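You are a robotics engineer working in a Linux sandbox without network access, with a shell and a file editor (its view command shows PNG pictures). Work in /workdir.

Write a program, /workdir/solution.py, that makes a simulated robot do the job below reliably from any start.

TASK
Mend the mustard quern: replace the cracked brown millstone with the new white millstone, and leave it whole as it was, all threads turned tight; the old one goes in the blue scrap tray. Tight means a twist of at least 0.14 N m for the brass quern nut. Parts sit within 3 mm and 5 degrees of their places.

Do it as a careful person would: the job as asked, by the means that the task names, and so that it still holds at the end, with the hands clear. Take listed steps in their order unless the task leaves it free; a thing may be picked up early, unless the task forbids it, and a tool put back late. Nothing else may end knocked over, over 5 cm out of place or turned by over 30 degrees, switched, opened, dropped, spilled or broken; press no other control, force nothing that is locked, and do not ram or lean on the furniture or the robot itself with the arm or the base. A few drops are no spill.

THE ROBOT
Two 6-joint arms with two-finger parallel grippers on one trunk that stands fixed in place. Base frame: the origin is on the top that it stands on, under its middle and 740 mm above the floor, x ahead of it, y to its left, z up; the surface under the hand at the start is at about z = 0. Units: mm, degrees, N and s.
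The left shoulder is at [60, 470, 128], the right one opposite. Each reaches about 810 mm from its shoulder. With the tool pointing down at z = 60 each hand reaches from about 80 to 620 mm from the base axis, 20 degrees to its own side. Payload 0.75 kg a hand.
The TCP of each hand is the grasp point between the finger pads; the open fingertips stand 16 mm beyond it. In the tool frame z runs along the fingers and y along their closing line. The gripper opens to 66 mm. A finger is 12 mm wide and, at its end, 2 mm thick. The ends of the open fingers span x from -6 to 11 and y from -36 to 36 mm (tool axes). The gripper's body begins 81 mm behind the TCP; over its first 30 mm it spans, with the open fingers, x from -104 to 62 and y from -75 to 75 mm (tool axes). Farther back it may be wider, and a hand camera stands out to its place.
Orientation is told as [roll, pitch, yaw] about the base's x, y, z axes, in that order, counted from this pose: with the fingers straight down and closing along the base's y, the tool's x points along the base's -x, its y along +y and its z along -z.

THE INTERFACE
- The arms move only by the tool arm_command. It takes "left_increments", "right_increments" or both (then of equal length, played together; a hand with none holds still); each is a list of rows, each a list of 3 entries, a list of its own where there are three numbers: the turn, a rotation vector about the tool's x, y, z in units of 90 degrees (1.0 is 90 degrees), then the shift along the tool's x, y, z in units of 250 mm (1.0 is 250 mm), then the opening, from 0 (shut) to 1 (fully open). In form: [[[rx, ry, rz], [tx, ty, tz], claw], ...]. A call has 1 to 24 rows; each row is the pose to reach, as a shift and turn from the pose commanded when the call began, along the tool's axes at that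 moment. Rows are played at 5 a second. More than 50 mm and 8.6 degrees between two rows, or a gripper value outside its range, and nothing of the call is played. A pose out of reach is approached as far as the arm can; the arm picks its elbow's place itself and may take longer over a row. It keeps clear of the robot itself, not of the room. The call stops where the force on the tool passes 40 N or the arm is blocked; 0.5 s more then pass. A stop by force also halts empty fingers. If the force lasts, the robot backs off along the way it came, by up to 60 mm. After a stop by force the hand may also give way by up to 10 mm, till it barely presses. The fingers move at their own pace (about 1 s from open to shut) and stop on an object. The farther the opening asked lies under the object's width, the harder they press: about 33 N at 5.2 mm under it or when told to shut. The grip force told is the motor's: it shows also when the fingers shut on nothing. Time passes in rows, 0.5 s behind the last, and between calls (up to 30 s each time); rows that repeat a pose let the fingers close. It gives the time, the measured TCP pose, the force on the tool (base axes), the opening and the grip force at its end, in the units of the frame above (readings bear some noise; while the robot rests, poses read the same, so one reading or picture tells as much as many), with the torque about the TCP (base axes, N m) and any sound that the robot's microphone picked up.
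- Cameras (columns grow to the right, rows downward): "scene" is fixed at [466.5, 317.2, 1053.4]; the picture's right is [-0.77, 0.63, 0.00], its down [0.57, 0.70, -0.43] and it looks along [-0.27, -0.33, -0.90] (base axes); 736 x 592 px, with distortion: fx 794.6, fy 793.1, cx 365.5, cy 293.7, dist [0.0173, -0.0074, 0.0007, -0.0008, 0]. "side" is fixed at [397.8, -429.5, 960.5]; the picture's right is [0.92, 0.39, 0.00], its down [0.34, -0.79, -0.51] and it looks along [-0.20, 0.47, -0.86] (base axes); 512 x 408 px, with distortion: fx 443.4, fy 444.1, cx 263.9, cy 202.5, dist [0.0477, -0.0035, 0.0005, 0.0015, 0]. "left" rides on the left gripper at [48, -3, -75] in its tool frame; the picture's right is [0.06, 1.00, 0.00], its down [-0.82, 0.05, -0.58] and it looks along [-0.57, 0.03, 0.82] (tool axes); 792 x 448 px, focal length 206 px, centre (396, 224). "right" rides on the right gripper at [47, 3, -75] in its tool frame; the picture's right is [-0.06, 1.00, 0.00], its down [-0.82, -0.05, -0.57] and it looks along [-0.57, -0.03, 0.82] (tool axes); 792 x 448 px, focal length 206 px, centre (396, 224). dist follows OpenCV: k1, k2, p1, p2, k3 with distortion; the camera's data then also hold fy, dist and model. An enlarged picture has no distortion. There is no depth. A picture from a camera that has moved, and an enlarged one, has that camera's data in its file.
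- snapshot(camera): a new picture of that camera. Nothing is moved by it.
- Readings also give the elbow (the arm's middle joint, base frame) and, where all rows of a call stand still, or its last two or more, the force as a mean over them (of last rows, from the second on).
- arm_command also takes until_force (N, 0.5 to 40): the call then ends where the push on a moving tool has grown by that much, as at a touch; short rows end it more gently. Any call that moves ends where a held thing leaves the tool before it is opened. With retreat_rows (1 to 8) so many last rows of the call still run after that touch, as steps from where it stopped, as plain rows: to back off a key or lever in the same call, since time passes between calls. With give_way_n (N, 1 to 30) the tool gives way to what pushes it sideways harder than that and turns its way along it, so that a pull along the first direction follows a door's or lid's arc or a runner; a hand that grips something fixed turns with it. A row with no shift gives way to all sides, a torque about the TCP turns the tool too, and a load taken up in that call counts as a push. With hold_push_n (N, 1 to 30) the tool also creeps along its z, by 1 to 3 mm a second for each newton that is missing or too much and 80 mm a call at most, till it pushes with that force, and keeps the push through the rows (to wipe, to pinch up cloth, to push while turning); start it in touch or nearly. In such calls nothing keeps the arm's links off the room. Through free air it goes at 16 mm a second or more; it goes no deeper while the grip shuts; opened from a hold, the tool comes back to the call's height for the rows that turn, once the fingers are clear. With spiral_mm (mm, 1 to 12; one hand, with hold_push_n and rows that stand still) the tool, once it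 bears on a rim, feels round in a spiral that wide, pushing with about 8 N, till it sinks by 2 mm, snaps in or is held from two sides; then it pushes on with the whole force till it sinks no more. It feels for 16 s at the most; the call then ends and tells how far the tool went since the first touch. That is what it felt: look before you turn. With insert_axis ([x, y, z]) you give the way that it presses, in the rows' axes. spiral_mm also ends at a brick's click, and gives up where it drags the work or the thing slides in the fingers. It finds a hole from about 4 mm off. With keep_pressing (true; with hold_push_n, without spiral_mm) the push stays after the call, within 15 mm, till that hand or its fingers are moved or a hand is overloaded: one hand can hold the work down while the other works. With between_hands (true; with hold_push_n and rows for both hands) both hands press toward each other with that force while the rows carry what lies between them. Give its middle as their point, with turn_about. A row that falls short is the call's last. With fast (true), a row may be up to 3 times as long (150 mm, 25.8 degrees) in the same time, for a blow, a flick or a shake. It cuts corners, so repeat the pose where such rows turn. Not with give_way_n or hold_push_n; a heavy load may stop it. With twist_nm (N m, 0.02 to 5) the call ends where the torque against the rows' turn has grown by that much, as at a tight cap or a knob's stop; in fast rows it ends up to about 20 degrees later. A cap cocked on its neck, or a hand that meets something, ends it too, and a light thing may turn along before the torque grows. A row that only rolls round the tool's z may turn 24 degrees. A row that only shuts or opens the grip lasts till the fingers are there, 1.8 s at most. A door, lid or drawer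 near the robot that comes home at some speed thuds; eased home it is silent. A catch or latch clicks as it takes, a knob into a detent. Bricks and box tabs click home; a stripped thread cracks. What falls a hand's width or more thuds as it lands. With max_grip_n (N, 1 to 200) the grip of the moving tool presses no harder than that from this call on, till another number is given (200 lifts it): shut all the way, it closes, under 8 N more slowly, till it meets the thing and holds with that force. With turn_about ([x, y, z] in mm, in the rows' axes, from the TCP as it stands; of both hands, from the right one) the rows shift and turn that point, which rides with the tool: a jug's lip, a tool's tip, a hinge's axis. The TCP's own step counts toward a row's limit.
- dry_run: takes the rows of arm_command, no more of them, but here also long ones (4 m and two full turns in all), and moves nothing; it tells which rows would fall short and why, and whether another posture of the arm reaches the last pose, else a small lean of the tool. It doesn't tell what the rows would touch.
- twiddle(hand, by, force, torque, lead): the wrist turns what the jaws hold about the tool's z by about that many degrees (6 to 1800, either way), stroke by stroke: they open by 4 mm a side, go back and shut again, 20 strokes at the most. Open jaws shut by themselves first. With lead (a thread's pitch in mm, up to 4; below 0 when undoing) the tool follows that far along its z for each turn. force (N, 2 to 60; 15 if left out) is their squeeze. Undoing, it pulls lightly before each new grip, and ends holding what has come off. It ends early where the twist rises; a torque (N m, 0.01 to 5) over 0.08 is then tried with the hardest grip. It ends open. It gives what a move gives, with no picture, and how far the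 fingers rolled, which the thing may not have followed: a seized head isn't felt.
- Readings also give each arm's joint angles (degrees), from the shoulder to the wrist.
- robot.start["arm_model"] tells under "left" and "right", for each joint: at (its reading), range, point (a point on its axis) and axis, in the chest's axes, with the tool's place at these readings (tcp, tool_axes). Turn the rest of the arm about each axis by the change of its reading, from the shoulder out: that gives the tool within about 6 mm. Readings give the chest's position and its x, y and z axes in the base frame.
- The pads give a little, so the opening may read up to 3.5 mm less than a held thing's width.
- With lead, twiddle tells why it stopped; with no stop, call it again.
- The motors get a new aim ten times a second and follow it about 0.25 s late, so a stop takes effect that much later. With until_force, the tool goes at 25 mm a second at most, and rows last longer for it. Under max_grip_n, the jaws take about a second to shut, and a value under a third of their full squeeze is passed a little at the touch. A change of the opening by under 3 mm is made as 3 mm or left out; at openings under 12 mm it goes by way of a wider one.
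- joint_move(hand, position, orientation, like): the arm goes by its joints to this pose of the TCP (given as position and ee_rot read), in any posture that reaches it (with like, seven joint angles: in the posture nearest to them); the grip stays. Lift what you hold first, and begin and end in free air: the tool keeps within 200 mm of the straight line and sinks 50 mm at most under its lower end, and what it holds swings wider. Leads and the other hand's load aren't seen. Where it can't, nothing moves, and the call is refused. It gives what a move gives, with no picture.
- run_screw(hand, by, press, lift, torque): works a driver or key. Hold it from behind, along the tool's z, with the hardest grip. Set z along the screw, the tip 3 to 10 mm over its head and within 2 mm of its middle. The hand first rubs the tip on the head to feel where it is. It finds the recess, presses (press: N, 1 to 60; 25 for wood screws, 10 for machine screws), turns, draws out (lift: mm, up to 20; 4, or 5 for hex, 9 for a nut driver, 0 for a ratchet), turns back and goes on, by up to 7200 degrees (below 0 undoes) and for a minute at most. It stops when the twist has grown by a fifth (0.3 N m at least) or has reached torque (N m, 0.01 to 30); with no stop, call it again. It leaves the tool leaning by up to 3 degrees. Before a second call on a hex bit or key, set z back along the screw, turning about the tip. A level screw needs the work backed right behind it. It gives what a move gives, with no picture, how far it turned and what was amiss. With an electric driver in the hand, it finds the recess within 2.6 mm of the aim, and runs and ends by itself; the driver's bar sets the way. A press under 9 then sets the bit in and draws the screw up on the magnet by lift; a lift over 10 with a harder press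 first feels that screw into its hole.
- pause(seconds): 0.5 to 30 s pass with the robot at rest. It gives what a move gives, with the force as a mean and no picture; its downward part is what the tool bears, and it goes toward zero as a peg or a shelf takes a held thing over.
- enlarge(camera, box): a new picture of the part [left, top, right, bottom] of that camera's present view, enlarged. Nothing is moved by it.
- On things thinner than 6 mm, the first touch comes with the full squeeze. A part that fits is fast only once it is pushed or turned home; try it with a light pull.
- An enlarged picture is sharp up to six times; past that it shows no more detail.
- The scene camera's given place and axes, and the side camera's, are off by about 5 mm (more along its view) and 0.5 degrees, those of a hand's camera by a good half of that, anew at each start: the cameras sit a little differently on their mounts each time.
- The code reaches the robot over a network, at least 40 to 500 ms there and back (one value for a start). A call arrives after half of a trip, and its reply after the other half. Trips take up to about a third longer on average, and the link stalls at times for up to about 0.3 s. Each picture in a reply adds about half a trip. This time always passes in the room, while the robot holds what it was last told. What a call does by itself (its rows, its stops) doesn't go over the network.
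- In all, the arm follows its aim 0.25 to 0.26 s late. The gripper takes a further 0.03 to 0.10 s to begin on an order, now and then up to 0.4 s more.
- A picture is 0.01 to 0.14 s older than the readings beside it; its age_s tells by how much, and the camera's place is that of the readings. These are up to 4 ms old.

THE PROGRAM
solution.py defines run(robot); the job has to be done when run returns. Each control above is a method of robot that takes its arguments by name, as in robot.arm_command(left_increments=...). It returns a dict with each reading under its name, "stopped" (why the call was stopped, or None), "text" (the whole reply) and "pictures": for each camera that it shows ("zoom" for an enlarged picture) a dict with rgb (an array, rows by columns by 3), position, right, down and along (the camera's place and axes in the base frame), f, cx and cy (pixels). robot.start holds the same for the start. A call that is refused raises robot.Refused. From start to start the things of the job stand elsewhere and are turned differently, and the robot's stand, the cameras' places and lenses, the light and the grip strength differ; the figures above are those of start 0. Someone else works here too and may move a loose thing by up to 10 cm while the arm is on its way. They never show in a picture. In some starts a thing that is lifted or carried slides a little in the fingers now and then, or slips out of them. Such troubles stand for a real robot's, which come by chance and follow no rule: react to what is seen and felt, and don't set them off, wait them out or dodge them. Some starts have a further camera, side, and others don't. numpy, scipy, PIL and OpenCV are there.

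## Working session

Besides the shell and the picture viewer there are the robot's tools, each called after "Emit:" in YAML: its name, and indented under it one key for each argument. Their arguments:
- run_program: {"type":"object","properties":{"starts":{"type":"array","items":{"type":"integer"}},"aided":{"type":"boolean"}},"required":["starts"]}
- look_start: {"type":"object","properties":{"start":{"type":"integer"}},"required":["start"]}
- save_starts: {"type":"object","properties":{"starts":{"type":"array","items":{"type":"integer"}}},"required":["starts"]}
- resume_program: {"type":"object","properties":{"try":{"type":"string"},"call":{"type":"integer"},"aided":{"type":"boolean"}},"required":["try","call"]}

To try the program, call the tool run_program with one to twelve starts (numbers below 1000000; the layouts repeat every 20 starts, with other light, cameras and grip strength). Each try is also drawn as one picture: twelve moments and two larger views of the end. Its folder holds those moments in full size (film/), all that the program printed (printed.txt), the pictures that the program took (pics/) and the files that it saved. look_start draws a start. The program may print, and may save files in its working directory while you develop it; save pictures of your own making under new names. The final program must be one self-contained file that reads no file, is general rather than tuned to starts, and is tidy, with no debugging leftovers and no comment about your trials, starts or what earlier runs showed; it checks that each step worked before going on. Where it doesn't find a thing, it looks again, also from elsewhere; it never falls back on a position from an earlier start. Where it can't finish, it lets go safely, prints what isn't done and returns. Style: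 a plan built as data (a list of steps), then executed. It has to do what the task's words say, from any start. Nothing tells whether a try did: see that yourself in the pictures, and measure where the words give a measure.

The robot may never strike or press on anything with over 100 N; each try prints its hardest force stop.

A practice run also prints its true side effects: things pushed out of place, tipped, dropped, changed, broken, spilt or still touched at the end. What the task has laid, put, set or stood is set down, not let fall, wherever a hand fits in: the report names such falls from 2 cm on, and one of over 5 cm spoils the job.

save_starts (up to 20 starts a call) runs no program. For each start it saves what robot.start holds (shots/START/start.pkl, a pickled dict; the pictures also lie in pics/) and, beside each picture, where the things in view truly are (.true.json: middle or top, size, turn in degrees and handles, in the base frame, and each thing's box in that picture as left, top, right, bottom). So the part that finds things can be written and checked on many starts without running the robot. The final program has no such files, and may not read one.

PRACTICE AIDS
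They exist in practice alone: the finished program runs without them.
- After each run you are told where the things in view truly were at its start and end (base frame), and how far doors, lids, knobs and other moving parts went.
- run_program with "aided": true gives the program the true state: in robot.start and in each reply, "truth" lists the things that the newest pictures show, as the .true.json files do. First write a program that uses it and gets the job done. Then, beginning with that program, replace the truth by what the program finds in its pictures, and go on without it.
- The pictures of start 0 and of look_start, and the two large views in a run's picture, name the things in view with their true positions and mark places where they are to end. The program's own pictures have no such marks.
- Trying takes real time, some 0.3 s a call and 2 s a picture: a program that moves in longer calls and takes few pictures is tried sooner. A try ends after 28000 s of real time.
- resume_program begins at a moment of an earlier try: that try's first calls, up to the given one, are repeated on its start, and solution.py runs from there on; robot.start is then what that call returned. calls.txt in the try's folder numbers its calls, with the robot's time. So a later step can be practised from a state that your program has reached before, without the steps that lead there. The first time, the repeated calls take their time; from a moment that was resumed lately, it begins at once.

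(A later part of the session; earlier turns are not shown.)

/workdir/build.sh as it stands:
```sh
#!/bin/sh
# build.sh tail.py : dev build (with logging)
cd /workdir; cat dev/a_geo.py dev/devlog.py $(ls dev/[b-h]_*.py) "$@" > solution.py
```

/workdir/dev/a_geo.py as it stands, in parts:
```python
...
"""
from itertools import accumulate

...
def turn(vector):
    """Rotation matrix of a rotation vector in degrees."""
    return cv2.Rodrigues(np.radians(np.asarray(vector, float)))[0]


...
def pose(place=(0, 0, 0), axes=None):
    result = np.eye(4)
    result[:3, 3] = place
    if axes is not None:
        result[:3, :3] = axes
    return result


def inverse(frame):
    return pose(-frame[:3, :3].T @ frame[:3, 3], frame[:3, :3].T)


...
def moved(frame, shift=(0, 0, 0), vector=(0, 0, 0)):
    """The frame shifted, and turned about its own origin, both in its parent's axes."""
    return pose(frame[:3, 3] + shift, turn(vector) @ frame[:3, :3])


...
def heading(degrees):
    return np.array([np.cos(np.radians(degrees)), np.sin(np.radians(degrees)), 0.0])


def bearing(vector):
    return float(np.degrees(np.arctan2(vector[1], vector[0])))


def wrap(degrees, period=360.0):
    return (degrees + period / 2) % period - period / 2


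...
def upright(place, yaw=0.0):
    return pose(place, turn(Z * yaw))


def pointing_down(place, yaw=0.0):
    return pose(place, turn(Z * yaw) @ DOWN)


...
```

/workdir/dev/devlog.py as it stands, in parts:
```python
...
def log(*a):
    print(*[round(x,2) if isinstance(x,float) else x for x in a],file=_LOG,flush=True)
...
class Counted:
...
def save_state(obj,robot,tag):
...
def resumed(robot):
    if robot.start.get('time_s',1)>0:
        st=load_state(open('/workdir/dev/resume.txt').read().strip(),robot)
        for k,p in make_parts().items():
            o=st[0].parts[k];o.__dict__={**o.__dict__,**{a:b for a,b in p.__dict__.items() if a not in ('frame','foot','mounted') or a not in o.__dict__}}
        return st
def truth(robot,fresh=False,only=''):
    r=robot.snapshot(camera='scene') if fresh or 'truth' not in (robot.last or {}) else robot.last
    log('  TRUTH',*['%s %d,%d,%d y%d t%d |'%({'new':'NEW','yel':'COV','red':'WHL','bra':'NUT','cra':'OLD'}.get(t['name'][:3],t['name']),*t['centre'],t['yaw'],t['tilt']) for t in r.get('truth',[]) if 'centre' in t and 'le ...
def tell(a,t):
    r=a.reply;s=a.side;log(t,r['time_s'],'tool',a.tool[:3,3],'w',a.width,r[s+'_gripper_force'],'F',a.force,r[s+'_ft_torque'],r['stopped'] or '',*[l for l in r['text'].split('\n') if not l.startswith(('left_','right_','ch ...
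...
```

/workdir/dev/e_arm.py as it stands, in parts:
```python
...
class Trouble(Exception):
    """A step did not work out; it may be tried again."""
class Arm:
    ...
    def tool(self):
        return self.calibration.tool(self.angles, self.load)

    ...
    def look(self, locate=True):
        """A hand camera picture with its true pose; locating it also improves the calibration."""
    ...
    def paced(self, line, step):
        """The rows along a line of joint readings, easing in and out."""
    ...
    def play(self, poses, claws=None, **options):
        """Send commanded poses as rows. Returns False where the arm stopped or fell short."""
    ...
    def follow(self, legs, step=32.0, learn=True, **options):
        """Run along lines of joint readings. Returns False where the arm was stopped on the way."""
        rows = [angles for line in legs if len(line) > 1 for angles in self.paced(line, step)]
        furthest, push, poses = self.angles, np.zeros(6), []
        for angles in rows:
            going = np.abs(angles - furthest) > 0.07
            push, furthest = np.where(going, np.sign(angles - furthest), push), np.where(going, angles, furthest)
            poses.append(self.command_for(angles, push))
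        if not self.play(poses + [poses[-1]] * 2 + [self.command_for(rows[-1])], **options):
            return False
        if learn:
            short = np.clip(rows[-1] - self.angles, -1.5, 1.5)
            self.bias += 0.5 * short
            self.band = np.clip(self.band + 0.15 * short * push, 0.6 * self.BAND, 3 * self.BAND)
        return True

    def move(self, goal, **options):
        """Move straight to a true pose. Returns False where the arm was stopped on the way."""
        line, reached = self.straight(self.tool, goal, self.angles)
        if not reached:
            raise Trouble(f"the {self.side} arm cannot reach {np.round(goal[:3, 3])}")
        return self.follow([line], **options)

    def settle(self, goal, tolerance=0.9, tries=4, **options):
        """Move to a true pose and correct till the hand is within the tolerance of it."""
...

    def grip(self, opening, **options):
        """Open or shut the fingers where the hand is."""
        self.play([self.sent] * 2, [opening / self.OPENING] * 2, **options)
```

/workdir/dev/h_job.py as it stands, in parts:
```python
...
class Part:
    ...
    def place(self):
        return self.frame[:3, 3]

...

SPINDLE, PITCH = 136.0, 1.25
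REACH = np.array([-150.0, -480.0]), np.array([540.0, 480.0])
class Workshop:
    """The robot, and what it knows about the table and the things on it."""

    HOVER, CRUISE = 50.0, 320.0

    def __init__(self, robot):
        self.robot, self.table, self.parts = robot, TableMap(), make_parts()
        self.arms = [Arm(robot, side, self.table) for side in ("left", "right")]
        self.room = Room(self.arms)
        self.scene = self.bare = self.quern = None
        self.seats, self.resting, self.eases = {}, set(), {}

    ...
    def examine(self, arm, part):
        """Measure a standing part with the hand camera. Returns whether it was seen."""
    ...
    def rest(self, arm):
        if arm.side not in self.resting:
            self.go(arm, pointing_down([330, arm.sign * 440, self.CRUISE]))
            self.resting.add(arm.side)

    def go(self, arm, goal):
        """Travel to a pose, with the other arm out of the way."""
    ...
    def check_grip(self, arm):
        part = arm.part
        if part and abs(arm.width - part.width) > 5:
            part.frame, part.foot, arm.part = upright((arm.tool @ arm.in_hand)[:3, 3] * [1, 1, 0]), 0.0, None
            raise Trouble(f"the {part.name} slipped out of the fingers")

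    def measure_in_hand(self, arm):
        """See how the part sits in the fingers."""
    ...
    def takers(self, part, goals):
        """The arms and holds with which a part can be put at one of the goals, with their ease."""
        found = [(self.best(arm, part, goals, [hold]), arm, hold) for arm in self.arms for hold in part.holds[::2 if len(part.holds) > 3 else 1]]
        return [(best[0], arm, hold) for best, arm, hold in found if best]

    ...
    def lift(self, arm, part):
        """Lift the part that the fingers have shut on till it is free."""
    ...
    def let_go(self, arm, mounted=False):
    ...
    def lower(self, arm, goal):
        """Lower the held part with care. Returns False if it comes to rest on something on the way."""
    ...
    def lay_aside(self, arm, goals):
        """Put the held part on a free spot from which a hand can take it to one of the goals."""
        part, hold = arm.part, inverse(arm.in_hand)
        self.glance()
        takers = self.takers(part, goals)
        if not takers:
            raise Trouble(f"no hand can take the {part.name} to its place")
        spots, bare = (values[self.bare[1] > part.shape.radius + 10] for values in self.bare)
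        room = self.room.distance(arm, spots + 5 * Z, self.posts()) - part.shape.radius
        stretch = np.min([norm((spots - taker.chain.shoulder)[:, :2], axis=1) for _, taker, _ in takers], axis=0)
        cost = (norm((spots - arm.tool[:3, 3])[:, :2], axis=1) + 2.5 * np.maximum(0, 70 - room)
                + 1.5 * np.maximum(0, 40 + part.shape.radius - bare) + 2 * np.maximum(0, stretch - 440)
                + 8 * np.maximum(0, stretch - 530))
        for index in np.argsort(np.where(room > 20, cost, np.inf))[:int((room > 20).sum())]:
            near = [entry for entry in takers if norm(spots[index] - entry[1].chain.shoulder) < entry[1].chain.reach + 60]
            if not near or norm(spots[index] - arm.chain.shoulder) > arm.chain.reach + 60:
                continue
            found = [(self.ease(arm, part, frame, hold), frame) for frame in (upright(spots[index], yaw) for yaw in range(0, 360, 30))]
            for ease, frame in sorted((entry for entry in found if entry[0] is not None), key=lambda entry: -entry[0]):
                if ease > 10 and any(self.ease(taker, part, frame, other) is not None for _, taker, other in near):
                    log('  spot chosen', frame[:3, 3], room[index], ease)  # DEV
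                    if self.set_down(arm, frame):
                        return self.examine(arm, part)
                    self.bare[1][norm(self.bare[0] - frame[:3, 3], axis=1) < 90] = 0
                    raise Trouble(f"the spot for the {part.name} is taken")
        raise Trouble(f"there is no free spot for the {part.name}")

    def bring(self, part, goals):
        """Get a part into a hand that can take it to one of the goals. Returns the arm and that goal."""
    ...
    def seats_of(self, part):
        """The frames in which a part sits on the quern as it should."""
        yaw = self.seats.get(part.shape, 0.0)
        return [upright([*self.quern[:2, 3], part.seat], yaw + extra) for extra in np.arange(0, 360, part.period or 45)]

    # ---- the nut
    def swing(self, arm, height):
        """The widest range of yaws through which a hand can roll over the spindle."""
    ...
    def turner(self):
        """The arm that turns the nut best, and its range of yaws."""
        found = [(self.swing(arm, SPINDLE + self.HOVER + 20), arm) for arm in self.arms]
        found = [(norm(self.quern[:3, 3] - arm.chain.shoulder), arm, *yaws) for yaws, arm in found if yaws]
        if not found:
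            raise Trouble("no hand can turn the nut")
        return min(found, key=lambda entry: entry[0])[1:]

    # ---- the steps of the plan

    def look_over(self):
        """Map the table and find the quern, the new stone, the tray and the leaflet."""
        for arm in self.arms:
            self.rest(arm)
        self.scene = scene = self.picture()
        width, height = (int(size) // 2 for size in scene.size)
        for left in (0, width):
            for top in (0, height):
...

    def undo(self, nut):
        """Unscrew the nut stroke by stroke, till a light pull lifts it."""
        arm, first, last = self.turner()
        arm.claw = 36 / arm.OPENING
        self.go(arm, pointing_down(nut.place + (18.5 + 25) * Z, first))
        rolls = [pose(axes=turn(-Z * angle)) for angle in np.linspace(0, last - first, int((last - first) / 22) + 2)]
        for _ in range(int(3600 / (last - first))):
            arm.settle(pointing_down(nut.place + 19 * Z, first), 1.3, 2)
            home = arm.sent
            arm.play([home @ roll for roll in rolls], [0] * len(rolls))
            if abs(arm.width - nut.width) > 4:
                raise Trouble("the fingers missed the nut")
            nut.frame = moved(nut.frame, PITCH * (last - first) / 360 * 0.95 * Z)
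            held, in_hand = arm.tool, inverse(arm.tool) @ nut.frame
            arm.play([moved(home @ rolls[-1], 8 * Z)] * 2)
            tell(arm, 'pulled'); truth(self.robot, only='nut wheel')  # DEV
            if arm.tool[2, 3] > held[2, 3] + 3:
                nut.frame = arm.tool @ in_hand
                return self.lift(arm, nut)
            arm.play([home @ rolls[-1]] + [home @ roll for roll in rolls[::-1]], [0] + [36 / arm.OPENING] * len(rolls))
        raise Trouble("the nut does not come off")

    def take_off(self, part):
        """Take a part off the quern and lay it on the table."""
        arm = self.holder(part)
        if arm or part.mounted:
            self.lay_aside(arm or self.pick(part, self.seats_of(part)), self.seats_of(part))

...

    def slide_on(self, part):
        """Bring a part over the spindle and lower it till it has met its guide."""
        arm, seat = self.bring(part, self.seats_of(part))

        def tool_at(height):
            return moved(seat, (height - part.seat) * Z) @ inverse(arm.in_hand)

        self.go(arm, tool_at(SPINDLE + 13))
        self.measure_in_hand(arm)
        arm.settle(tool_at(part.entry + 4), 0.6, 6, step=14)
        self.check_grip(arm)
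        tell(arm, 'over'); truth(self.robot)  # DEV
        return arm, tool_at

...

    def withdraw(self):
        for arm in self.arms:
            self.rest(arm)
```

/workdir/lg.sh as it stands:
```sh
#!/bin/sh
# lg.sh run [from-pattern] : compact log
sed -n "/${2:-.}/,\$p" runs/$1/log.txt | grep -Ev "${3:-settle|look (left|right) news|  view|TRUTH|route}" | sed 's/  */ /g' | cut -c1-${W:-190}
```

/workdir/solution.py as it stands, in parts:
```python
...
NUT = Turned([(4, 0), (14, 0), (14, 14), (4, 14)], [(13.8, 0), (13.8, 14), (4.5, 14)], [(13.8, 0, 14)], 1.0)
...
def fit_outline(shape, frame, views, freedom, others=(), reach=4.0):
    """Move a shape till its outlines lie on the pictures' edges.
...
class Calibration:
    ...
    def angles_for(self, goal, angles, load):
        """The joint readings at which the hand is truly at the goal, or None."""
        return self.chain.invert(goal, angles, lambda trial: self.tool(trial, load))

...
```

```bash
cd /workdir; W=260 ./lg.sh 018_start0 . 'settle|look (left|right) news|  view|route' | tail -120
```

```text
 spot brass nut [ 368.77 -161.44 0. ] 0.98
 examine brass nut [ 368.57 -161.57 -0.8 ] -119.81 0.92
 reach brass nut [ 368.72 -161.46 -1.21] 0.88
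 reach brass nut [ 369.32 -160.27 -1.54] 0.92
gripped 391.9 tool [ 368.84 -162.17 17.63] w 25.0 33.0 F [-0.8 -1.2 0.2] [-0.07, 0.03, 0.03] 
 TRUTH NEW 182,-70,69 y89 t0 | COV 182,-70,73 y135 t0 | WHL 182,-69,122 y90 t0 | NUT 360,-159,7 y36 t0 |
 in hand brass nut [-2.62 -0.38 19.68] [ 2.54 -1.56 -0. ] 1.0
swing -38.27 181.73
 in hand brass nut [-2.39 -0.26 18.74] [-0.03 -0.44 -0. ] 1.0
over 407.1 tool [192.55 -72.99 159.28] w 25.0 32.8 F [0.5 2.2 0.5] [-0.07, 0.06, -0.06] 
 TRUTH WHL 182,-69,122 y90 t0 | NUT 182,-70,149 y157 t3 |
== STATE over call 212
pressed 408.9 tool [192.37 -72.94 150.88] w 25.0 33.3 F [0.2 3.3 3.1] [-0.29, -0.01, -0.01] 
 TRUTH WHL 182,-69,122 y90 t0 | NUT 182,-70,141 y157 t0 |
foot [190.97 -72.68 132.04]
turned 412.7 tool [190. -72.48 150.54] w 25.2 33.1 F [ 1.6 4.4 -0.1] [-0.47, 0.16, 0.08] 
 TRUTH WHL 182,-69,122 y90 t0 | NUT 182,-70,140 y-60 t0 |
foot [192.69 -74.05 131.9 ]
pulled 413.7 tool [189.92 -72.29 150.77] w 25.0 32.9 F [ 0.5 7.1 -20. ] [0.18, 0.03, 0.07] 
 TRUTH WHL 182,-69,122 y90 t0 | NUT 182,-70,140 y-61 t0 |
foot [192.51 -74.04 132.14]
gripped 422.5 tool [191.49 -72.77 151.92] w 25.2 33.6 F [ 1.6 4.3 -0.8] [-0.21, 0.13, 0.03] 
stroke 0 426.3 tool [191.46 -73.09 151.04] w 25.2 32.6 F [0.4 3.3 0.7] [0.03, -0.07, 0.02] 
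 TRUTH WHL 182,-69,122 y90 t0 | NUT 182,-70,139 y77 t0 |
[ 73.46 10.95 90.12 3.65 74.5 111.39]
gripped 433.9 tool [191.76 -72.78 151.41] w 25.7 32.4 F [-0.1 -0.8 0.4] [0.03, 0.04, -0.03] 
stroke 1 437.7 tool [190.78 -72.59 150.72] w 25.4 32.9 F [0.2 2.4 0.7] [-0.1, -0.01, 0.03] 
 TRUTH WHL 182,-69,122 y90 t0 | NUT 182,-70,139 y-145 t0 |
[ 73.59 10.95 90.17 3.6 74.34 111.53]
gripped 445.5 tool [192.09 -72.75 151.26] w 25.9 32.9 F [ 1.3 1.3 -0.2] [-0.07, 0.04, -0.01] 
stroke 2 449.4 tool [190.88 -72.59 150.62] w 25.7 32.9 F [0.6 4.1 0.5] [-0.06, 0.06, 0.05] 
 TRUTH WHL 182,-69,122 y90 t0 | NUT 182,-70,138 y-8 t0 |
[ 73.58 10.96 90.18 3.6 74.33 111.52]
gripped 457.0 tool [191.7 -72.66 151.06] w 26.4 33.1 F [ 0.2 0.2 -0.4] [0.0, -0.03, 0.04] 
stroke 3 460.8 tool [191.36 -72.79 150.22] w 26.4 33.0 F [0.5 2.5 0.2] [-0.04, -0.05, 0.02] 
 TRUTH WHL 182,-69,122 y90 t0 | NUT 182,-70,137 y132 t0 |
[ 73.51 10.96 90.25 3.6 74.25 111.54]
gripped 468.7 tool [190.17 -72.92 148.44] w 26.9 33.1 F [-0.1 -0.9 -0.6] [0.19, 0.0, -0.02] 
stroke 4 472.6 tool [192.73 -73.48 147.73] w 26.9 33.5 F [ 0.5 -0.5 0.9] [0.31, -0.14, 0.02] 
 TRUTH WHL 182,-69,122 y90 t0 | NUT 182,-70,136 y-88 t0 |
[ 73.35 11.16 90.46 3.48 74.09 111.69]
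gripped 480.2 tool [191.06 -72.8 148.08] w 26.9 32.8 F [0.7 1.9 0.2] [-0.04, 0.06, 0.01] 
stroke 5 484.0 tool [191.85 -73.09 147.41] w 26.9 33.5 F [ 0.4 -0.4 0. ] [0.14, -0.19, 0.07] 
 TRUTH WHL 182,-69,122 y90 t0 | NUT 182,-70,135 y52 t0 |
[ 73.5 11.15 90.55 3.45 73.93 111.64]
gripped 493.1 tool [191.85 -73.09 149.18] w 26.9 33.3 F [-0.3 -0.3 0. ] [0.09, 0.0, 0.04] 
stroke 6 496.9 tool [191.36 -72.79 148.48] w 26.6 32.7 F [-0.1 1. -0.7] [-0.06, 0.05, 0.01] 
 TRUTH WHL 182,-69,122 y90 t0 | NUT 182,-70,135 y-168 t0 |
[ 73.55 11.1 90.41 3.51 74.06 111.98]
== STATE k7 call 255
gripped 504.7 tool [190.75 -72.91 146.95] w 26.4 33.3 F [-0.2 1.3 -0.5] [-0.04, 0.0, -0.01] 
stroke 7 508.5 tool [192.11 -73.3 146.37] w 26.2 32.9 F [1.4 1. 1.4] [0.11, -0.14, 0.05] 
 TRUTH WHL 182,-69,122 y90 t0 | NUT 182,-70,134 y-26 t0 |
[ 73.44 11.08 90.85 3.5 73.56 111.75]
== STATE k8 call 260
gripped 516.2 tool [190.17 -73.02 146.66] w 25.0 33.4 F [ 0.3 -2.4 0.3] [0.08, -0.04, 0.01] 
 STOP 519.9 tool [191.62 -73.1 146.16] w 25.2 32.6 F [ 0.4 0.3 -0.7] [-0.07, 0.08, -0.21] stopped in row 15 (right hand): the torque grew by the amount asked; the commanded pose is now the measured one stopped in row 15 (right hand): the torque grew by the amo
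stroke 8 519.9 tool [191.62 -73.1 146.16] w 25.2 32.6 F [ 0.4 0.3 -0.7] [-0.07, 0.08, -0.21] stopped in row 15 (right hand): the torque grew by the amount asked; the commanded pose is now the measured one stopped in row 15 (right hand): the torque grew by the 
 TRUTH WHL 182,-69,122 y90 t0 | NUT 182,-70,133 y156 t0 |
[73.51 11.07 90.89 3.49 73.49 76.21]
time_s: 519.9
left_position: [329.7, 440.1, 321.0]
left_ee_rot: [0.1, 0.1, -0.1]
left_contact_force: [0.1, -0.7, 0.1]
left_ft_torque: [0.01, 0.03, -0.05]
left_gripper_width: 66.0
left_gripper_force: 0.1
left_joint angles: [6.4, -14.1, 0.0, 87.2, -0.1, 107.1, 6.2]
left_elbow: [45.0, 471.9, 434.0]
right_position: [169.6, -58.7, 150.0]
right_ee_rot: [5.2, 2.2, -3.5]
right_contact_force: [0.4, 0.3, -0.7]
right_ft_torque: [-0.07, 0.08, -0.21]
right_gripper_width: 25.2
right_gripper_force: 32.6
right_joint angles: [73.5, 11.1, 0.0, 90.8, 3.5, 73.5, 76.3]
right_elbow: [93.0, -359.0, 411.2]
right joints allow a turn about the tool's z of: [100.0, -250.0]
chest position: [0.0, 0.1, 128.0]
chest axes: [[1.0, 0.0, 0.0], [0.0, 1.0, 0.0], [0.0, 0.0, 1.0]]
stopped in row 15 (right hand): the torque grew by the amount asked; the commanded pose is now the measured one
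paused 521.5 tool [191.62 -73.11 146.16] w 25.0 33.0 F [-1.4 -1.7 0.6] [0.1, 0.03, -0.23] 
opened 522.7 tool [191.81 -72.7 146.15] w 36.0 0.1 F [-0.1 1.2 1. ] [-0.13, 0.04, 0.0] 
 TRUTH WHL 182,-69,122 y90 t0 | NUT 182,-70,133 y156 t0 |
```

```bash
cd /workdir
cat > dev/x8.py <<'E'

def run(robot):
    robot = Counted(robot); shop, arm, height, first, last = resumed(robot)
    home = arm.sent
    arm.grip(0)
    tell(arm, 'gripped'); truth(robot, only='nut wheel')
    arm.play([home @ pose(axes=turn(Z * a)) for a in np.linspace(0, 120, 9)], twist_nm=0.2)
    tell(arm, 'a'); truth(robot, only='nut wheel')
    for a in range(130, 290, 5):
        arm.play([home @ pose(axes=turn(Z * a))] * 4)
        r = arm.reply
        t = [t for t in r['truth'] if 'nut' in t['name']]
        log(a, 'j6 %.1f' % arm.angles[5], arm.torque, 'w', arm.width, [(x['yaw'], x['centre'][2]) for x in t], [l for l in r['text'].split('\n') if not l.startswith(('left_','right_','chest','time')) and 'joints allow' not in l])
    log(t)
    arm.grip(36); tell(arm, 'opened'); truth(robot, only='nut wheel')
    arm.move(moved(arm.tool, 50 * Z))
E
./build.sh dev/x8.py; echo /workdir/runs/018_start0/state_k8.pkl > dev/resume.txt
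```

```text
(no output)
```

Emit:
resume_program:
  try: "018_start0"
  call: 260
  aided: true

```text
start 0: the program crashed; ended at 565 s after 35 calls; force stops 1, the hardest at 46 N; side effects: none; picture: runs/019_start0/film.png
truly, at the start (base frame, mm): new white millstone middle [147.0, -279.0, 21.0], turned 156.0 degrees; yellow stone cover middle [182.0, -70.0, 73.0], turned 90.0 degrees; red hand wheel middle [182.0, -69.0, 122.0], turned 90.0 degrees; brass quern nut middle [182.0, -70.0, 133.0], turned 90.0 degrees; quern scrap top [233.0, 105.0, 4.0], turned 60.0 degrees
truly, at the end (base frame, mm): new white millstone middle [182.0, -70.0, 69.0], turned 89.0 degrees; yellow stone cover middle [182.0, -70.0, 73.0], turned 135.0 degrees; red hand wheel middle [182.0, -69.0, 122.0], turned 90.0 degrees; brass quern nut middle [182.0, -70.0, 133.0], turned 156.0 degrees; cracked brown millstone middle [232.0, 108.0, 25.0], turned 90.0 degrees; quern scrap top [233.0, 106.0, 4.0], turned 60.0 degrees; blue scrap tray middle [233.0, 106.0, 15.0], turned 60.0 degrees; quern leaflet middle [-166.0, 38.0, 133.0], turned 89.0 degrees
Traceback (most recent call last):
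  File "solution.py", line 1649, in run
    arm.move(moved(arm.tool, 50 * Z))
    ~~~~~~~~^^^^^^^^^^^^^^^^^^^^^^^^^
  File "solution.py", line 874, in move
    raise Trouble(f"the {self.side} arm cannot reach {np.round(goal[:3, 3])}")
<run_path>.Trouble: the right arm cannot reach [197. -56. 200.]
```

```bash
cd /workdir; W=260 ./lg.sh $(ls runs | tail -1) . 'settle|look (left|right) news|  view|route' | tail -60
```

```text
gripped 516.4 tool [190.26 -72.92 146.56] w 25.0 33.1 F [-0.2 -1.5 -0.6] [0.11, 0.01, -0.01] 
 TRUTH WHL 182,-69,122 y90 t0 | NUT 182,-70,134 y-22 t0 |
a 518.8 tool [192.07 -71.89 146.27] w 25.0 33.3 F [ 0.1 1.7 -0.7] [0.2, -0.19, 0.02] 
 TRUTH WHL 182,-69,122 y90 t0 | NUT 182,-70,134 y-142 t0 |
130 j6 21.6 [-0.04 -0.12 0.02] w 25.0 [(-152.0, 134.0)] []
135 j6 26.4 [ 0. -0.4 0.02] w 25.0 [(-157.0, 134.0)] []
140 j6 31.8 [-0.25 -0.18 0.02] w 25.0 [(-162.0, 133.0)] []
145 j6 36.6 [-0.06 -0.29 0.07] w 25.0 [(-167.0, 133.0)] []
150 j6 41.8 [-0.14 -0.26 0.03] w 25.0 [(-172.0, 133.0)] []
155 j6 46.5 [-0.15 -0.21 0.03] w 25.0 [(-176.0, 133.0)] []
160 j6 51.2 [-0.26 -0.16 0.11] w 25.0 [(179.0, 133.0)] []
165 j6 55.9 [-0.27 -0.14 0.17] w 25.0 [(174.0, 133.0)] []
170 j6 60.7 [-0.22 -0.06 0.19] w 25.0 [(170.0, 133.0)] []
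175 j6 65.7 [-0.28 -0.07 0.23] w 25.0 [(165.0, 133.0)] []
180 j6 70.4 [-0.14 -0.05 0.29] w 25.0 [(160.0, 133.0)] []
185 j6 74.8 [ 0.05 -0.16 0.36] w 25.0 [(156.0, 133.0)] []
190 j6 78.6 [ 0.18 -0.08 0.47] w 25.2 [(156.0, 133.0)] []
195 j6 84.0 [-0.05 0.06 0.45] w 25.9 [(156.0, 133.0)] []
200 j6 89.6 [-0.17 0.09 0.4 ] w 26.4 [(156.0, 133.0)] []
205 j6 96.5 [-0.12 0.04 0.08] w 26.2 [(156.0, 133.0)] []
210 j6 101.1 [0.05 0.09 0.14] w 25.7 [(156.0, 133.0)] []
215 j6 106.2 [0.01 0.06 0.12] w 25.0 [(156.0, 133.0)] []
220 j6 110.3 [-0.05 0.12 0.25] w 24.5 [(156.0, 133.0)] []
225 j6 114.8 [0.11 0.07 0.33] w 24.5 [(156.0, 133.0)] []
230 j6 120.3 [0.18 0. 0.26] w 24.0 [(156.0, 133.0)] []
235 j6 125.5 [0.07 0.05 0.23] w 23.5 [(156.0, 133.0)] []
240 j6 131.6 [0.16 0.09 0.06] w 21.6 [(156.0, 133.0)] []
245 j6 136.8 [ 0.28 -0.06 0. ] w 19.9 [(156.0, 133.0)] []
250 j6 139.4 [0.26 0.09 0.45] w 19.7 [(156.0, 133.0)] []
255 j6 144.2 [ 0.36 -0.08 0.4 ] w 18.7 [(156.0, 133.0)] []
260 j6 148.5 [0.09 0.13 0.51] w 18.2 [(156.0, 133.0)] []
265 j6 155.8 [0.24 0.06 0.21] w 13.7 [(157.0, 133.0)] []
270 j6 160.3 [0.44 0.07 0.19] w 12.0 [(157.0, 133.0)] []
275 j6 165.6 [0.39 0.05 0.2 ] w 10.8 [(157.0, 133.0)] []
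280 j6 170.2 [ 0.52 -0.15 0.25] w 9.6 [(157.0, 133.0)] []
 STOP 564.0 tool [197.36 -56.42 149.7 ] w 0.0 24.2 F [-0.6 -1.9 -0.2] [0.06, -0.01, -0.03] stopped in row 3 (right hand): the force on the tool passed its limit at 46 N (the readings are from after the stop); the commanded pose is now the measured one stops so
285 j6 174.7 [ 0.06 -0.01 -0.03] w 0.0 [(156.0, 133.0)] ['stops so far: 1, the hardest at 46 N', 'stopped in row 3 (right hand): the force on the tool passed its limit at 46 N (the readings are from after the stop); the commanded pose is now the measured one']
[{'name': 'brass quern nut', 'centre': [182.0, -70.0, 133.0], 'size': [28.0, 28.0, 14.0], 'yaw': 156.0, 'tilt': 0, 'foot_top_z': [126.0, 140.0]}]
opened 565.4 tool [197.26 -56.42 149.69] w 36.0 0.0 F [0.1 1.3 0.5] [0.02, -0.02, 0.01] stops so far: 1, the hardest at 46 N
 TRUTH WHL 182,-69,122 y90 t0 | NUT 182,-70,133 y156 t0 |
```

```bash
cd /workdir
python3 - <<'E'
p='dev/e_arm.py';s=open(p).read()
s=s.replace('''        rows = [angles for line in legs if len(line) > 1 for angles in self.paced(line, step)]
        furthest,''','''        return self.track([angles for line in legs if len(line) > 1 for angles in self.paced(line, step)], learn, **options)

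    def track(self, rows, learn, **options):
        """Run through rows of joint readings; where the hand ends in free air, learn how far it falls short."""
        furthest,''')
s=s.replace('''    def grip(self, opening, **options):''','''    def spiral(self, goal, radius):
        """Rub round a true pose in a widening spiral, and come back to it."""
        shifts = [size * heading(55 * i) for i, size in enumerate([*np.linspace(0.5, radius, 20), 0])]
        rows = [self.calibration.angles_for(moved(goal, shift), self.angles, self.load) for shift in shifts]
        self.track([angles for angles in rows if angles is not None] or [self.angles], False)

    def roll(self, degrees, opening, pace=22.0, **options):
        """Set the fingers, then roll the hand about its own axis: anticlockwise from above for positive degrees."""
        angles = np.linspace(0, degrees, int(abs(degrees) / pace) + 2)
        return self.play([self.sent @ pose(axes=turn(-Z * angle)) for angle in angles],
                         [opening / self.OPENING] * len(angles), **options)

    def grip(self, opening, **options):''')
open(p,'w').write(s)

p='dev/h_job.py';s=open(p).read()
old=s[s.index("    def undo(self, nut):"):s.index("    def take_off(self, part):")]
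new='''    def undo(self, nut):
        """Unscrew the nut stroke by stroke, till a light pull lifts it."""
        if not nut.mounted:
            return
        arm, first, last = self.turner()
        self.come_over_nut(arm, nut, first)
        for _ in range(int(3600 / (last - first))):
            self.stroke(arm, nut, first, last)
            in_hand = inverse(arm.tool) @ nut.frame
            if self.comes_off(arm):
                nut.frame = arm.tool @ in_hand
                return self.lift(arm, nut)
            arm.roll(first - last, self.TURNING)
        raise Trouble("the nut does not come off")

'''
s=s.replace(old,new)
s=s.replace('''    # ---- the steps of the plan
''','''    def come_over_nut(self, arm, nut, yaw):
        arm.claw = self.TURNING / arm.OPENING
        self.go(arm, pointing_down(nut.place + 45 * Z, yaw))
        arm.look()

    def stroke(self, arm, nut, start, end, **options):
        """Grip the nut and turn it from one yaw to another. Returns False where the twist stopped that."""
        arm.settle(pointing_down(nut.place + 19 * Z, start), 1.3, 2)
        before = arm.angles[5]
        through = arm.roll(end - start, 0, **options)
        if abs(arm.width - nut.width) > 4:
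            arm.grip(self.TURNING)
            raise Trouble("the fingers missed the nut")
        nut.frame[2, 3] = np.clip(nut.place[2] + PITCH * (before - arm.angles[5]) / 360, nut.seat, THREAD)
        return through

    def comes_off(self, arm, slack=0.0):
        """Pull lightly at the gripped nut; if the thread holds it, ease off again."""
        home, height = arm.sent, arm.tool[2, 3]
        arm.play([moved(home, (8 + slack) * Z)] * 2)
        tell(arm, 'pulled'); truth(self.robot, only='nut wheel')  # DEV
        if arm.tool[2, 3] > height + 3:
            return True
        arm.play([moved(home, slack * Z)])
        return False

    def nip_up(self, arm, friction):
        """Turn the gripped nut on in small steps till the twist is reached. Returns the highest twist felt."""
        felt = []
        while len(felt) < 12 and max(felt, default=0) < TWIST:
            arm.play([arm.sent @ pose(axes=turn(3 * Z))] * 5)
            felt.append(arm.torque[2] - friction)
        log('  nip', friction, np.array(felt)); truth(self.robot, only='nut wheel')  # DEV
        return max(felt)

    # ---- the steps of the plan
''')
old=s[s.index("    def slide_on(self, part):"):s.index("    def withdraw(self):")]
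new='''    def aim(self, arm, seat):
        """Hold a part just over its guide on the spindle. Returns the tool's pose for any height of the part."""
        part = arm.part

        def tool_at(height):
            return moved(seat, (height - part.seat) * Z) @ inverse(arm.in_hand)

        self.go(arm, tool_at(SPINDLE + 13))
        self.measure_in_hand(arm)
        arm.settle(tool_at(part.entry + 4), 0.6, 6, step=14)
        self.check_grip(arm)
        tell(arm, 'over'); truth(self.robot)  # DEV
        return tool_at

    def mount(self, part):
        """Slide a part down the spindle onto its seat."""
        arm, seat = self.bring(part, self.seats_of(part))
        tool_at = self.aim(arm, seat)
        for radius in (0, 3, 5):
            if radius:
                arm.spiral(tool_at(part.entry - 4), radius)
            arm.move(tool_at(part.entry - 7), learn=False)
            self.check_grip(arm)
            tell(arm, 'entered'); truth(self.robot)  # DEV
            if (arm.tool @ arm.in_hand)[2, 3] < part.entry - 3:
                break
        else:
            arm.move(tool_at(SPINDLE + 13), learn=False)
            raise Trouble(f"the {part.name} did not go on")
        arm.move(tool_at(part.seat + 5), step=10)
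        arm.move(tool_at(part.seat - 2), learn=False)
        self.check_grip(arm)
        part.foot = part.seat
        self.let_go(arm, True)
        self.examine(arm, part)

    def start_nut(self, nut):
        """Press the nut on the spindle's tip and turn it till the thread holds it."""
        arm, seat = self.bring(nut, self.seats_of(nut))
        yaws = self.swing(arm, SPINDLE + 35)
        if yaws is None:
            raise Trouble("the hand has no room to turn the nut")
        first, last = yaws
        tool_at = self.aim(arm, upright(seat[:3, 3], last - bearing(-arm.in_hand[0, :3])))
        arm.move(tool_at(THREAD - 3.5), learn=False)
        tell(arm, 'pressed'); truth(self.robot, only='nut wheel')  # DEV
        arm.roll(first - last, 0, 15, twist_nm=0.2)
        self.check_grip(arm)
        if self.comes_off(arm, 3):
            raise Trouble("the thread did not take the nut")
        arm.grip(self.TURNING)
        nut.frame = moved(self.quern, (THREAD - PITCH * (last - first) / 360) * Z)
        arm.part, nut.foot, nut.mounted = None, nut.seat, True

    def tighten(self, nut):
        """Run the nut down and turn it tight."""
        arm, first, last = self.turner()
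        self.come_over_nut(arm, nut, last)
        running = []
        for _ in range(int(3600 / (last - first))):
            through = self.stroke(arm, nut, last, first, pace=12, twist_nm=0.12)
            tell(arm, 'stroke'); truth(self.robot, only='nut wheel')  # DEV
            if through:
                running.append(arm.torque[2])
            elif self.nip_up(arm, np.clip(np.median(running or [0.05]), 0, 0.12)) > 0.8 * TWIST:
                break
            arm.roll(wrap(last - first - 180 + (first - bearing(-arm.tool[:3, 0]))) + 180, self.TURNING)
        else:
            raise Trouble("the nut does not get tight")
        arm.grip(self.TURNING)
        arm.move(moved(arm.tool, self.HOVER * Z), step=18)
        log('  nut height', nut.place)  # DEV
        frame, share = fit_outline(NUT, moved(self.quern, nut.seat * Z), [arm.look()], [0.5, 0.5, 6, 0, 0, 0], reach=7)
        log('  nut seen', frame[:3, 3], share)  # DEV

'''
s=s.replace(old,new)
s=s.replace("SPINDLE, PITCH = 136.0, 1.25","SPINDLE, THREAD, PITCH, TWIST = 136.0, 133.5, 1.25, 0.23")
s=s.replace("HOVER, CRUISE = 50.0, 320.0","HOVER, CRUISE, TURNING = 50.0, 320.0, 36.0")
s=s.replace("for extra in np.arange(0, 360, part.period or 45)]","\n                for extra in np.arange(0, 360, 45 if part.shape is NUT else part.period or 360)]")
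s=s.replace("yaw + extra) \n","yaw + extra)\n")
s=s.replace('''    def withdraw(self):
        for arm in self.arms:
            self.rest(arm)
''','''    def withdraw(self):
        for arm in self.arms:
            self.rest(arm)

    def give_up(self):
        """Put down what is held, on a free spot or else where it is, and take the hands away."""
        for arm in self.arms:
            with suppress(Exception):
                if arm.part:
                    self.lay_aside(arm, [])
            with suppress(Exception):
                if arm.part:
                    self.lower(arm, upright((arm.tool @ arm.in_hand)[:3, 3] * [1, 1, 0], bearing((arm.tool @ arm.in_hand)[:3, 0])))
                    self.let_go(arm)
            with suppress(Exception):
                self.rest(arm)
''')
s=s.replace('''        takers = self.takers(part, goals)
        if not takers:''','''        takers = self.takers(part, goals) if goals else [(0, arm, hold)]
        if not takers:''')
open(p,'w').write(s)
p='dev/a_geo.py';s=open(p).read()
s=s.replace("from itertools import accumulate","from contextlib import suppress\nfrom itertools import accumulate")
open(p,'w').write(s)
E
cat > dev/z_plan.py <<'E'


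# ---------------------------------------------------------------- the plan

ATTEMPTS = 4


def make_plan():
    """The job as a list of (what is done, the Workshop's method, the part it is done to)."""
    return [
        ("look over the table", Workshop.look_over, None),
        ("measure the quern", Workshop.measure_quern, None),
        ("unscrew the nut", Workshop.undo, "nut"),
        ("lay the nut aside", Workshop.take_off, "nut"),
        ("take the hand wheel off", Workshop.take_off, "wheel"),
        ("take the cover off", Workshop.take_off, "cover"),
        ("put the cracked millstone in the scrap tray", Workshop.scrap, "old stone"),
        ("put the white millstone on", Workshop.mount, "new stone"),
        ("put the cover back", Workshop.mount, "cover"),
        ("put the hand wheel back", Workshop.mount, "wheel"),
        ("start the nut on its thread", Workshop.start_nut, "nut"),
        ("turn the nut tight", Workshop.tighten, "nut"),
        ("take the hands away", Workshop.withdraw, None),
    ]


def carry_out(shop, title, action, name):
    """Do one step, trying again where it goes wrong. Returns whether it was done."""
    log('#####', title)  # DEV
    for _ in range(ATTEMPTS):
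        try:
            action(shop, *([shop.parts[name]] if name else []))
            return True
        except Exception as trouble:
            log('!!! TROUBLE', trouble, '' if isinstance(trouble, Trouble) else __import__('traceback').format_exc()); truth(shop.robot, True)  # DEV
            save_state((shop, shop.number), shop.robot, f'c{shop.robot.n}')  # DEV
            print(f"{title}: {trouble}")
    return False


def run(robot):
    robot = Counted(robot); state = resumed(robot)  # DEV
    shop, plan = Workshop(robot), make_plan()
    if state: shop = state[0]  # DEV
    for number, step in enumerate(plan):
        if state and number < state[1]: continue  # DEV
        shop.number = number  # DEV
        if not carry_out(shop, *step):
            shop.give_up()
            print("Not done:", "; ".join(title for title, _, _ in plan[number:]))
            return
        truth(robot); save_state((shop, number + 1), robot, number + 1)  # DEV
    print("The quern is mended.")
E
python3 - <<'E'
p='/workdir/dev/z_plan.py';s=open(p).read()
s=s.replace('''    shop, plan = Workshop(robot), make_plan()
    if state: shop = state[0]  # DEV
''','''    shop, plan = Workshop(robot), make_plan()  # FINAL
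    shop, plan = state[0] if state else Workshop(robot), make_plan()  # DEV
''')
open(p,'w').write(s)
E
cat > build.sh <<'E'
#!/bin/sh
# build.sh tail.py : dev build (with logging); build.sh final : the tidy program
cd /workdir
if [ "$1" = final ]; then cat dev/a_geo.py $(ls dev/[b-h]_*.py) dev/z_plan.py | grep -v '# DEV$' | sed 's/  # FINAL$//' > solution.py
else cat dev/a_geo.py dev/devlog.py $(ls dev/[b-h]_*.py) "$@" | grep -v '# FINAL$' > solution.py; fi
python3 -m py_compile solution.py
E
./build.sh dev/z_plan.py; echo /workdir/runs/017_start0/state_10.pkl > dev/resume.txt; grep -n "arm.roll(wrap" dev/h_job.py
```

```text
585:            arm.roll(wrap(last - first - 180 + (first - bearing(-arm.tool[:3, 0]))) + 180, self.TURNING)
```

```bash
cd /workdir; python3 - <<'E'
p='dev/h_job.py';s=open(p).read()
s=s.replace("            arm.roll(wrap(last - first - 180 + (first - bearing(-arm.tool[:3, 0]))) + 180, self.TURNING)","            arm.roll(arm.angles[5] - wound, self.TURNING)")
s=s.replace("        running = []\n","        wound, running = arm.angles[5], []\n")
open(p,'w').write(s)
E
./build.sh dev/z_plan.py
```

```text
(no output)
```

Emit:
resume_program:
  try: "017_start0"
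  call: 198
  aided: true

```text
start 0: the program ran to its end; ended at 531 s after 59 calls; force stops 0; side effects: none; picture: runs/020_start0/film.png
truly, at the start (base frame, mm): new white millstone middle [147.0, -279.0, 21.0], turned 156.0 degrees; yellow stone cover middle [182.0, -70.0, 73.0], turned 90.0 degrees; red hand wheel middle [182.0, -69.0, 122.0], turned 90.0 degrees; brass quern nut middle [182.0, -70.0, 133.0], turned 90.0 degrees; quern scrap top [233.0, 105.0, 4.0], turned 60.0 degrees
truly, at the end (base frame, mm): new white millstone middle [182.0, -70.0, 69.0], turned 89.0 degrees; yellow stone cover middle [182.0, -70.0, 73.0], turned 135.0 degrees; red hand wheel middle [182.0, -69.0, 122.0], turned 90.0 degrees; brass quern nut middle [182.0, -70.0, 133.0], turned 163.0 degrees; cracked brown millstone middle [232.0, 108.0, 25.0], turned 90.0 degrees; quern scrap top [233.0, 106.0, 4.0], turned 60.0 degrees
The quern is mended.
```

```bash
cd /workdir; W=200 ./lg.sh $(ls runs | tail -1) . 'settle|look (left|right) news|  view|route' | tail -60
```

```text
##### start the nut on its thread
 spot brass nut [ 368.77 -161.44 0. ] 0.98
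 examine brass nut [ 368.6 -161.51 -0.76] -119.81 0.95
 reach brass nut [ 368.71 -161.53 -1.17] 0.88
 reach brass nut [ 368.47 -161.38 -1.04] 0.87
gripped 392.1 tool [ 369.18 -161.44 17.86] w 25.0 33.4 F [ 1.2 0.7 -0.2] [-0.11, 0.05, 0.04] 
 TRUTH NEW 182,-70,69 y89 t0 | COV 182,-70,73 y135 t0 | WHL 182,-69,122 y90 t0 | NUT 360,-160,7 y36 t0 | OLD 232,108,25 y90 t0 |
 in hand brass nut [-1.16 -0.21 19.53] [ 2.63 -0.74 0.02] 1.0
 in hand brass nut [-0.93 -0.23 18.55] [ 0.28 0.03 -0. ] 1.0
over 410.2 tool [191.07 -73.91 158.24] w 25.0 32.7 F [-0.9 -1.2 -0.7] [0.13, -0.11, -0.04] 
 TRUTH NEW 182,-70,69 y89 t0 | COV 182,-70,73 y135 t0 | WHL 182,-69,122 y90 t0 | NUT 182,-71,148 y157 t3 | OLD 232,108,25 y90 t0 |
pressed 412.1 tool [191.17 -72.84 150.91] w 25.0 32.5 F [-0.3 0.7 1.9] [-0.12, -0.04, -0.01] 
 TRUTH WHL 182,-69,122 y90 t0 | NUT 182,-70,141 y157 t0 |
pulled 416.9 tool [191.05 -72.76 150.4 ] w 25.0 32.6 F [ 2.8 7.2 -20.9] [0.24, 0.09, -0.01] 
 TRUTH WHL 182,-69,122 y90 t0 | NUT 182,-70,140 y-61 t0 |
 TRUTH NEW 182,-70,69 y89 t0 | COV 182,-70,73 y135 t0 | WHL 182,-69,122 y90 t0 | NUT 182,-70,140 y-61 t0 | OLD 232,108,25 y90 t0 |
== STATE 11 call 219
##### turn the nut tight
stroke 440.4 tool [191.58 -72.77 150.77] w 25.2 33.0 F [ 1.3 0.8 -0.2] [-0.01, -0.04, 0.04] 
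 TRUTH WHL 182,-69,122 y90 t0 | NUT 182,-70,139 y78 t0 |
stroke 449.6 tool [191.19 -72.67 150.84] w 25.2 32.7 F [1.4 3.2 0. ] [-0.15, -0.02, 0.09] 
 TRUTH WHL 182,-69,122 y90 t0 | NUT 182,-70,139 y-146 t0 |
stroke 459.0 tool [191.26 -72.68 149.14] w 25.2 33.8 F [ 0.7 3.4 -0.9] [-0.06, -0.09, 0.05] 
 TRUTH WHL 182,-69,122 y90 t0 | NUT 182,-70,138 y-11 t0 |
stroke 468.2 tool [192.43 -73.18 149.38] w 26.2 33.0 F [ 0.6 -2.4 0. ] [0.27, -0.17, 0.02] 
 TRUTH WHL 182,-69,122 y90 t0 | NUT 182,-70,137 y129 t0 |
stroke 477.9 tool [191.65 -72.78 148.76] w 26.6 32.6 F [1.5 2. 0.2] [-0.19, 0.11, 0.02] 
 TRUTH WHL 182,-69,122 y90 t0 | NUT 182,-70,136 y-91 t0 |
stroke 487.5 tool [192.59 -73.19 146.97] w 26.9 32.8 F [-0.5 -0.5 -1. ] [0.21, -0.3, 0.04] 
 TRUTH WHL 182,-69,122 y90 t0 | NUT 182,-70,135 y49 t0 |
stroke 496.8 tool [191.91 -73. 146.77] w 26.9 33.2 F [ 0.4 -0.1 0.3] [0.21, -0.25, 0.0] 
 TRUTH WHL 182,-69,122 y90 t0 | NUT 182,-70,135 y-170 t0 |
stroke 506.4 tool [192.46 -73.21 145.64] w 26.4 32.8 F [1.1 1.9 0.2] [0.12, -0.07, 0.0] 
 TRUTH WHL 182,-69,122 y90 t0 | NUT 182,-70,134 y-29 t0 |
 STOP 515.2 tool [191.23 -73. 145.58] w 25.0 32.1 F [-1.9 -1.8 1.1] [0.01, -0.03, -0.17] stopped in row 18 (right hand): the torque grew by the amount asked; the commanded pose is now the measured one
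stroke 515.2 tool [191.23 -73. 145.58] w 25.0 32.1 F [-1.9 -1.8 1.1] [0.01, -0.03, -0.17] stopped in row 18 (right hand): the torque grew by the amount asked; the commanded pose is now the measured on
 TRUTH WHL 182,-69,122 y90 t0 | NUT 182,-70,133 y168 t0 |
 nip 0.03 [0.16 0.21 0.23]
 TRUTH WHL 182,-69,122 y90 t0 | NUT 182,-70,133 y163 t0 |
 nut height [190.98 -73.16 126.05]
 nut seen [191.82 -73.07 124.94] 0.96
 TRUTH NEW 182,-70,69 y89 t0 | COV 182,-70,73 y135 t0 | WHL 182,-69,122 y90 t0 | NUT 182,-70,133 y163 t0 | OLD 232,108,25 y90 t0 |
== STATE 12 call 255
##### take the hands away
 TRUTH NEW 182,-70,69 y89 t0 | COV 182,-70,73 y135 t0 | WHL 182,-69,122 y90 t0 | NUT 182,-70,133 y163 t0 | OLD 232,108,25 y90 t0 |
== STATE 13 call 257
```

```bash
cd /workdir; sed -i 's/136.0, 133.5, 1.25, 0.23/136.0, 133.5, 1.25, 0.25/' dev/h_job.py; ./build.sh dev/z_plan.py
```

```text
(no output)
```

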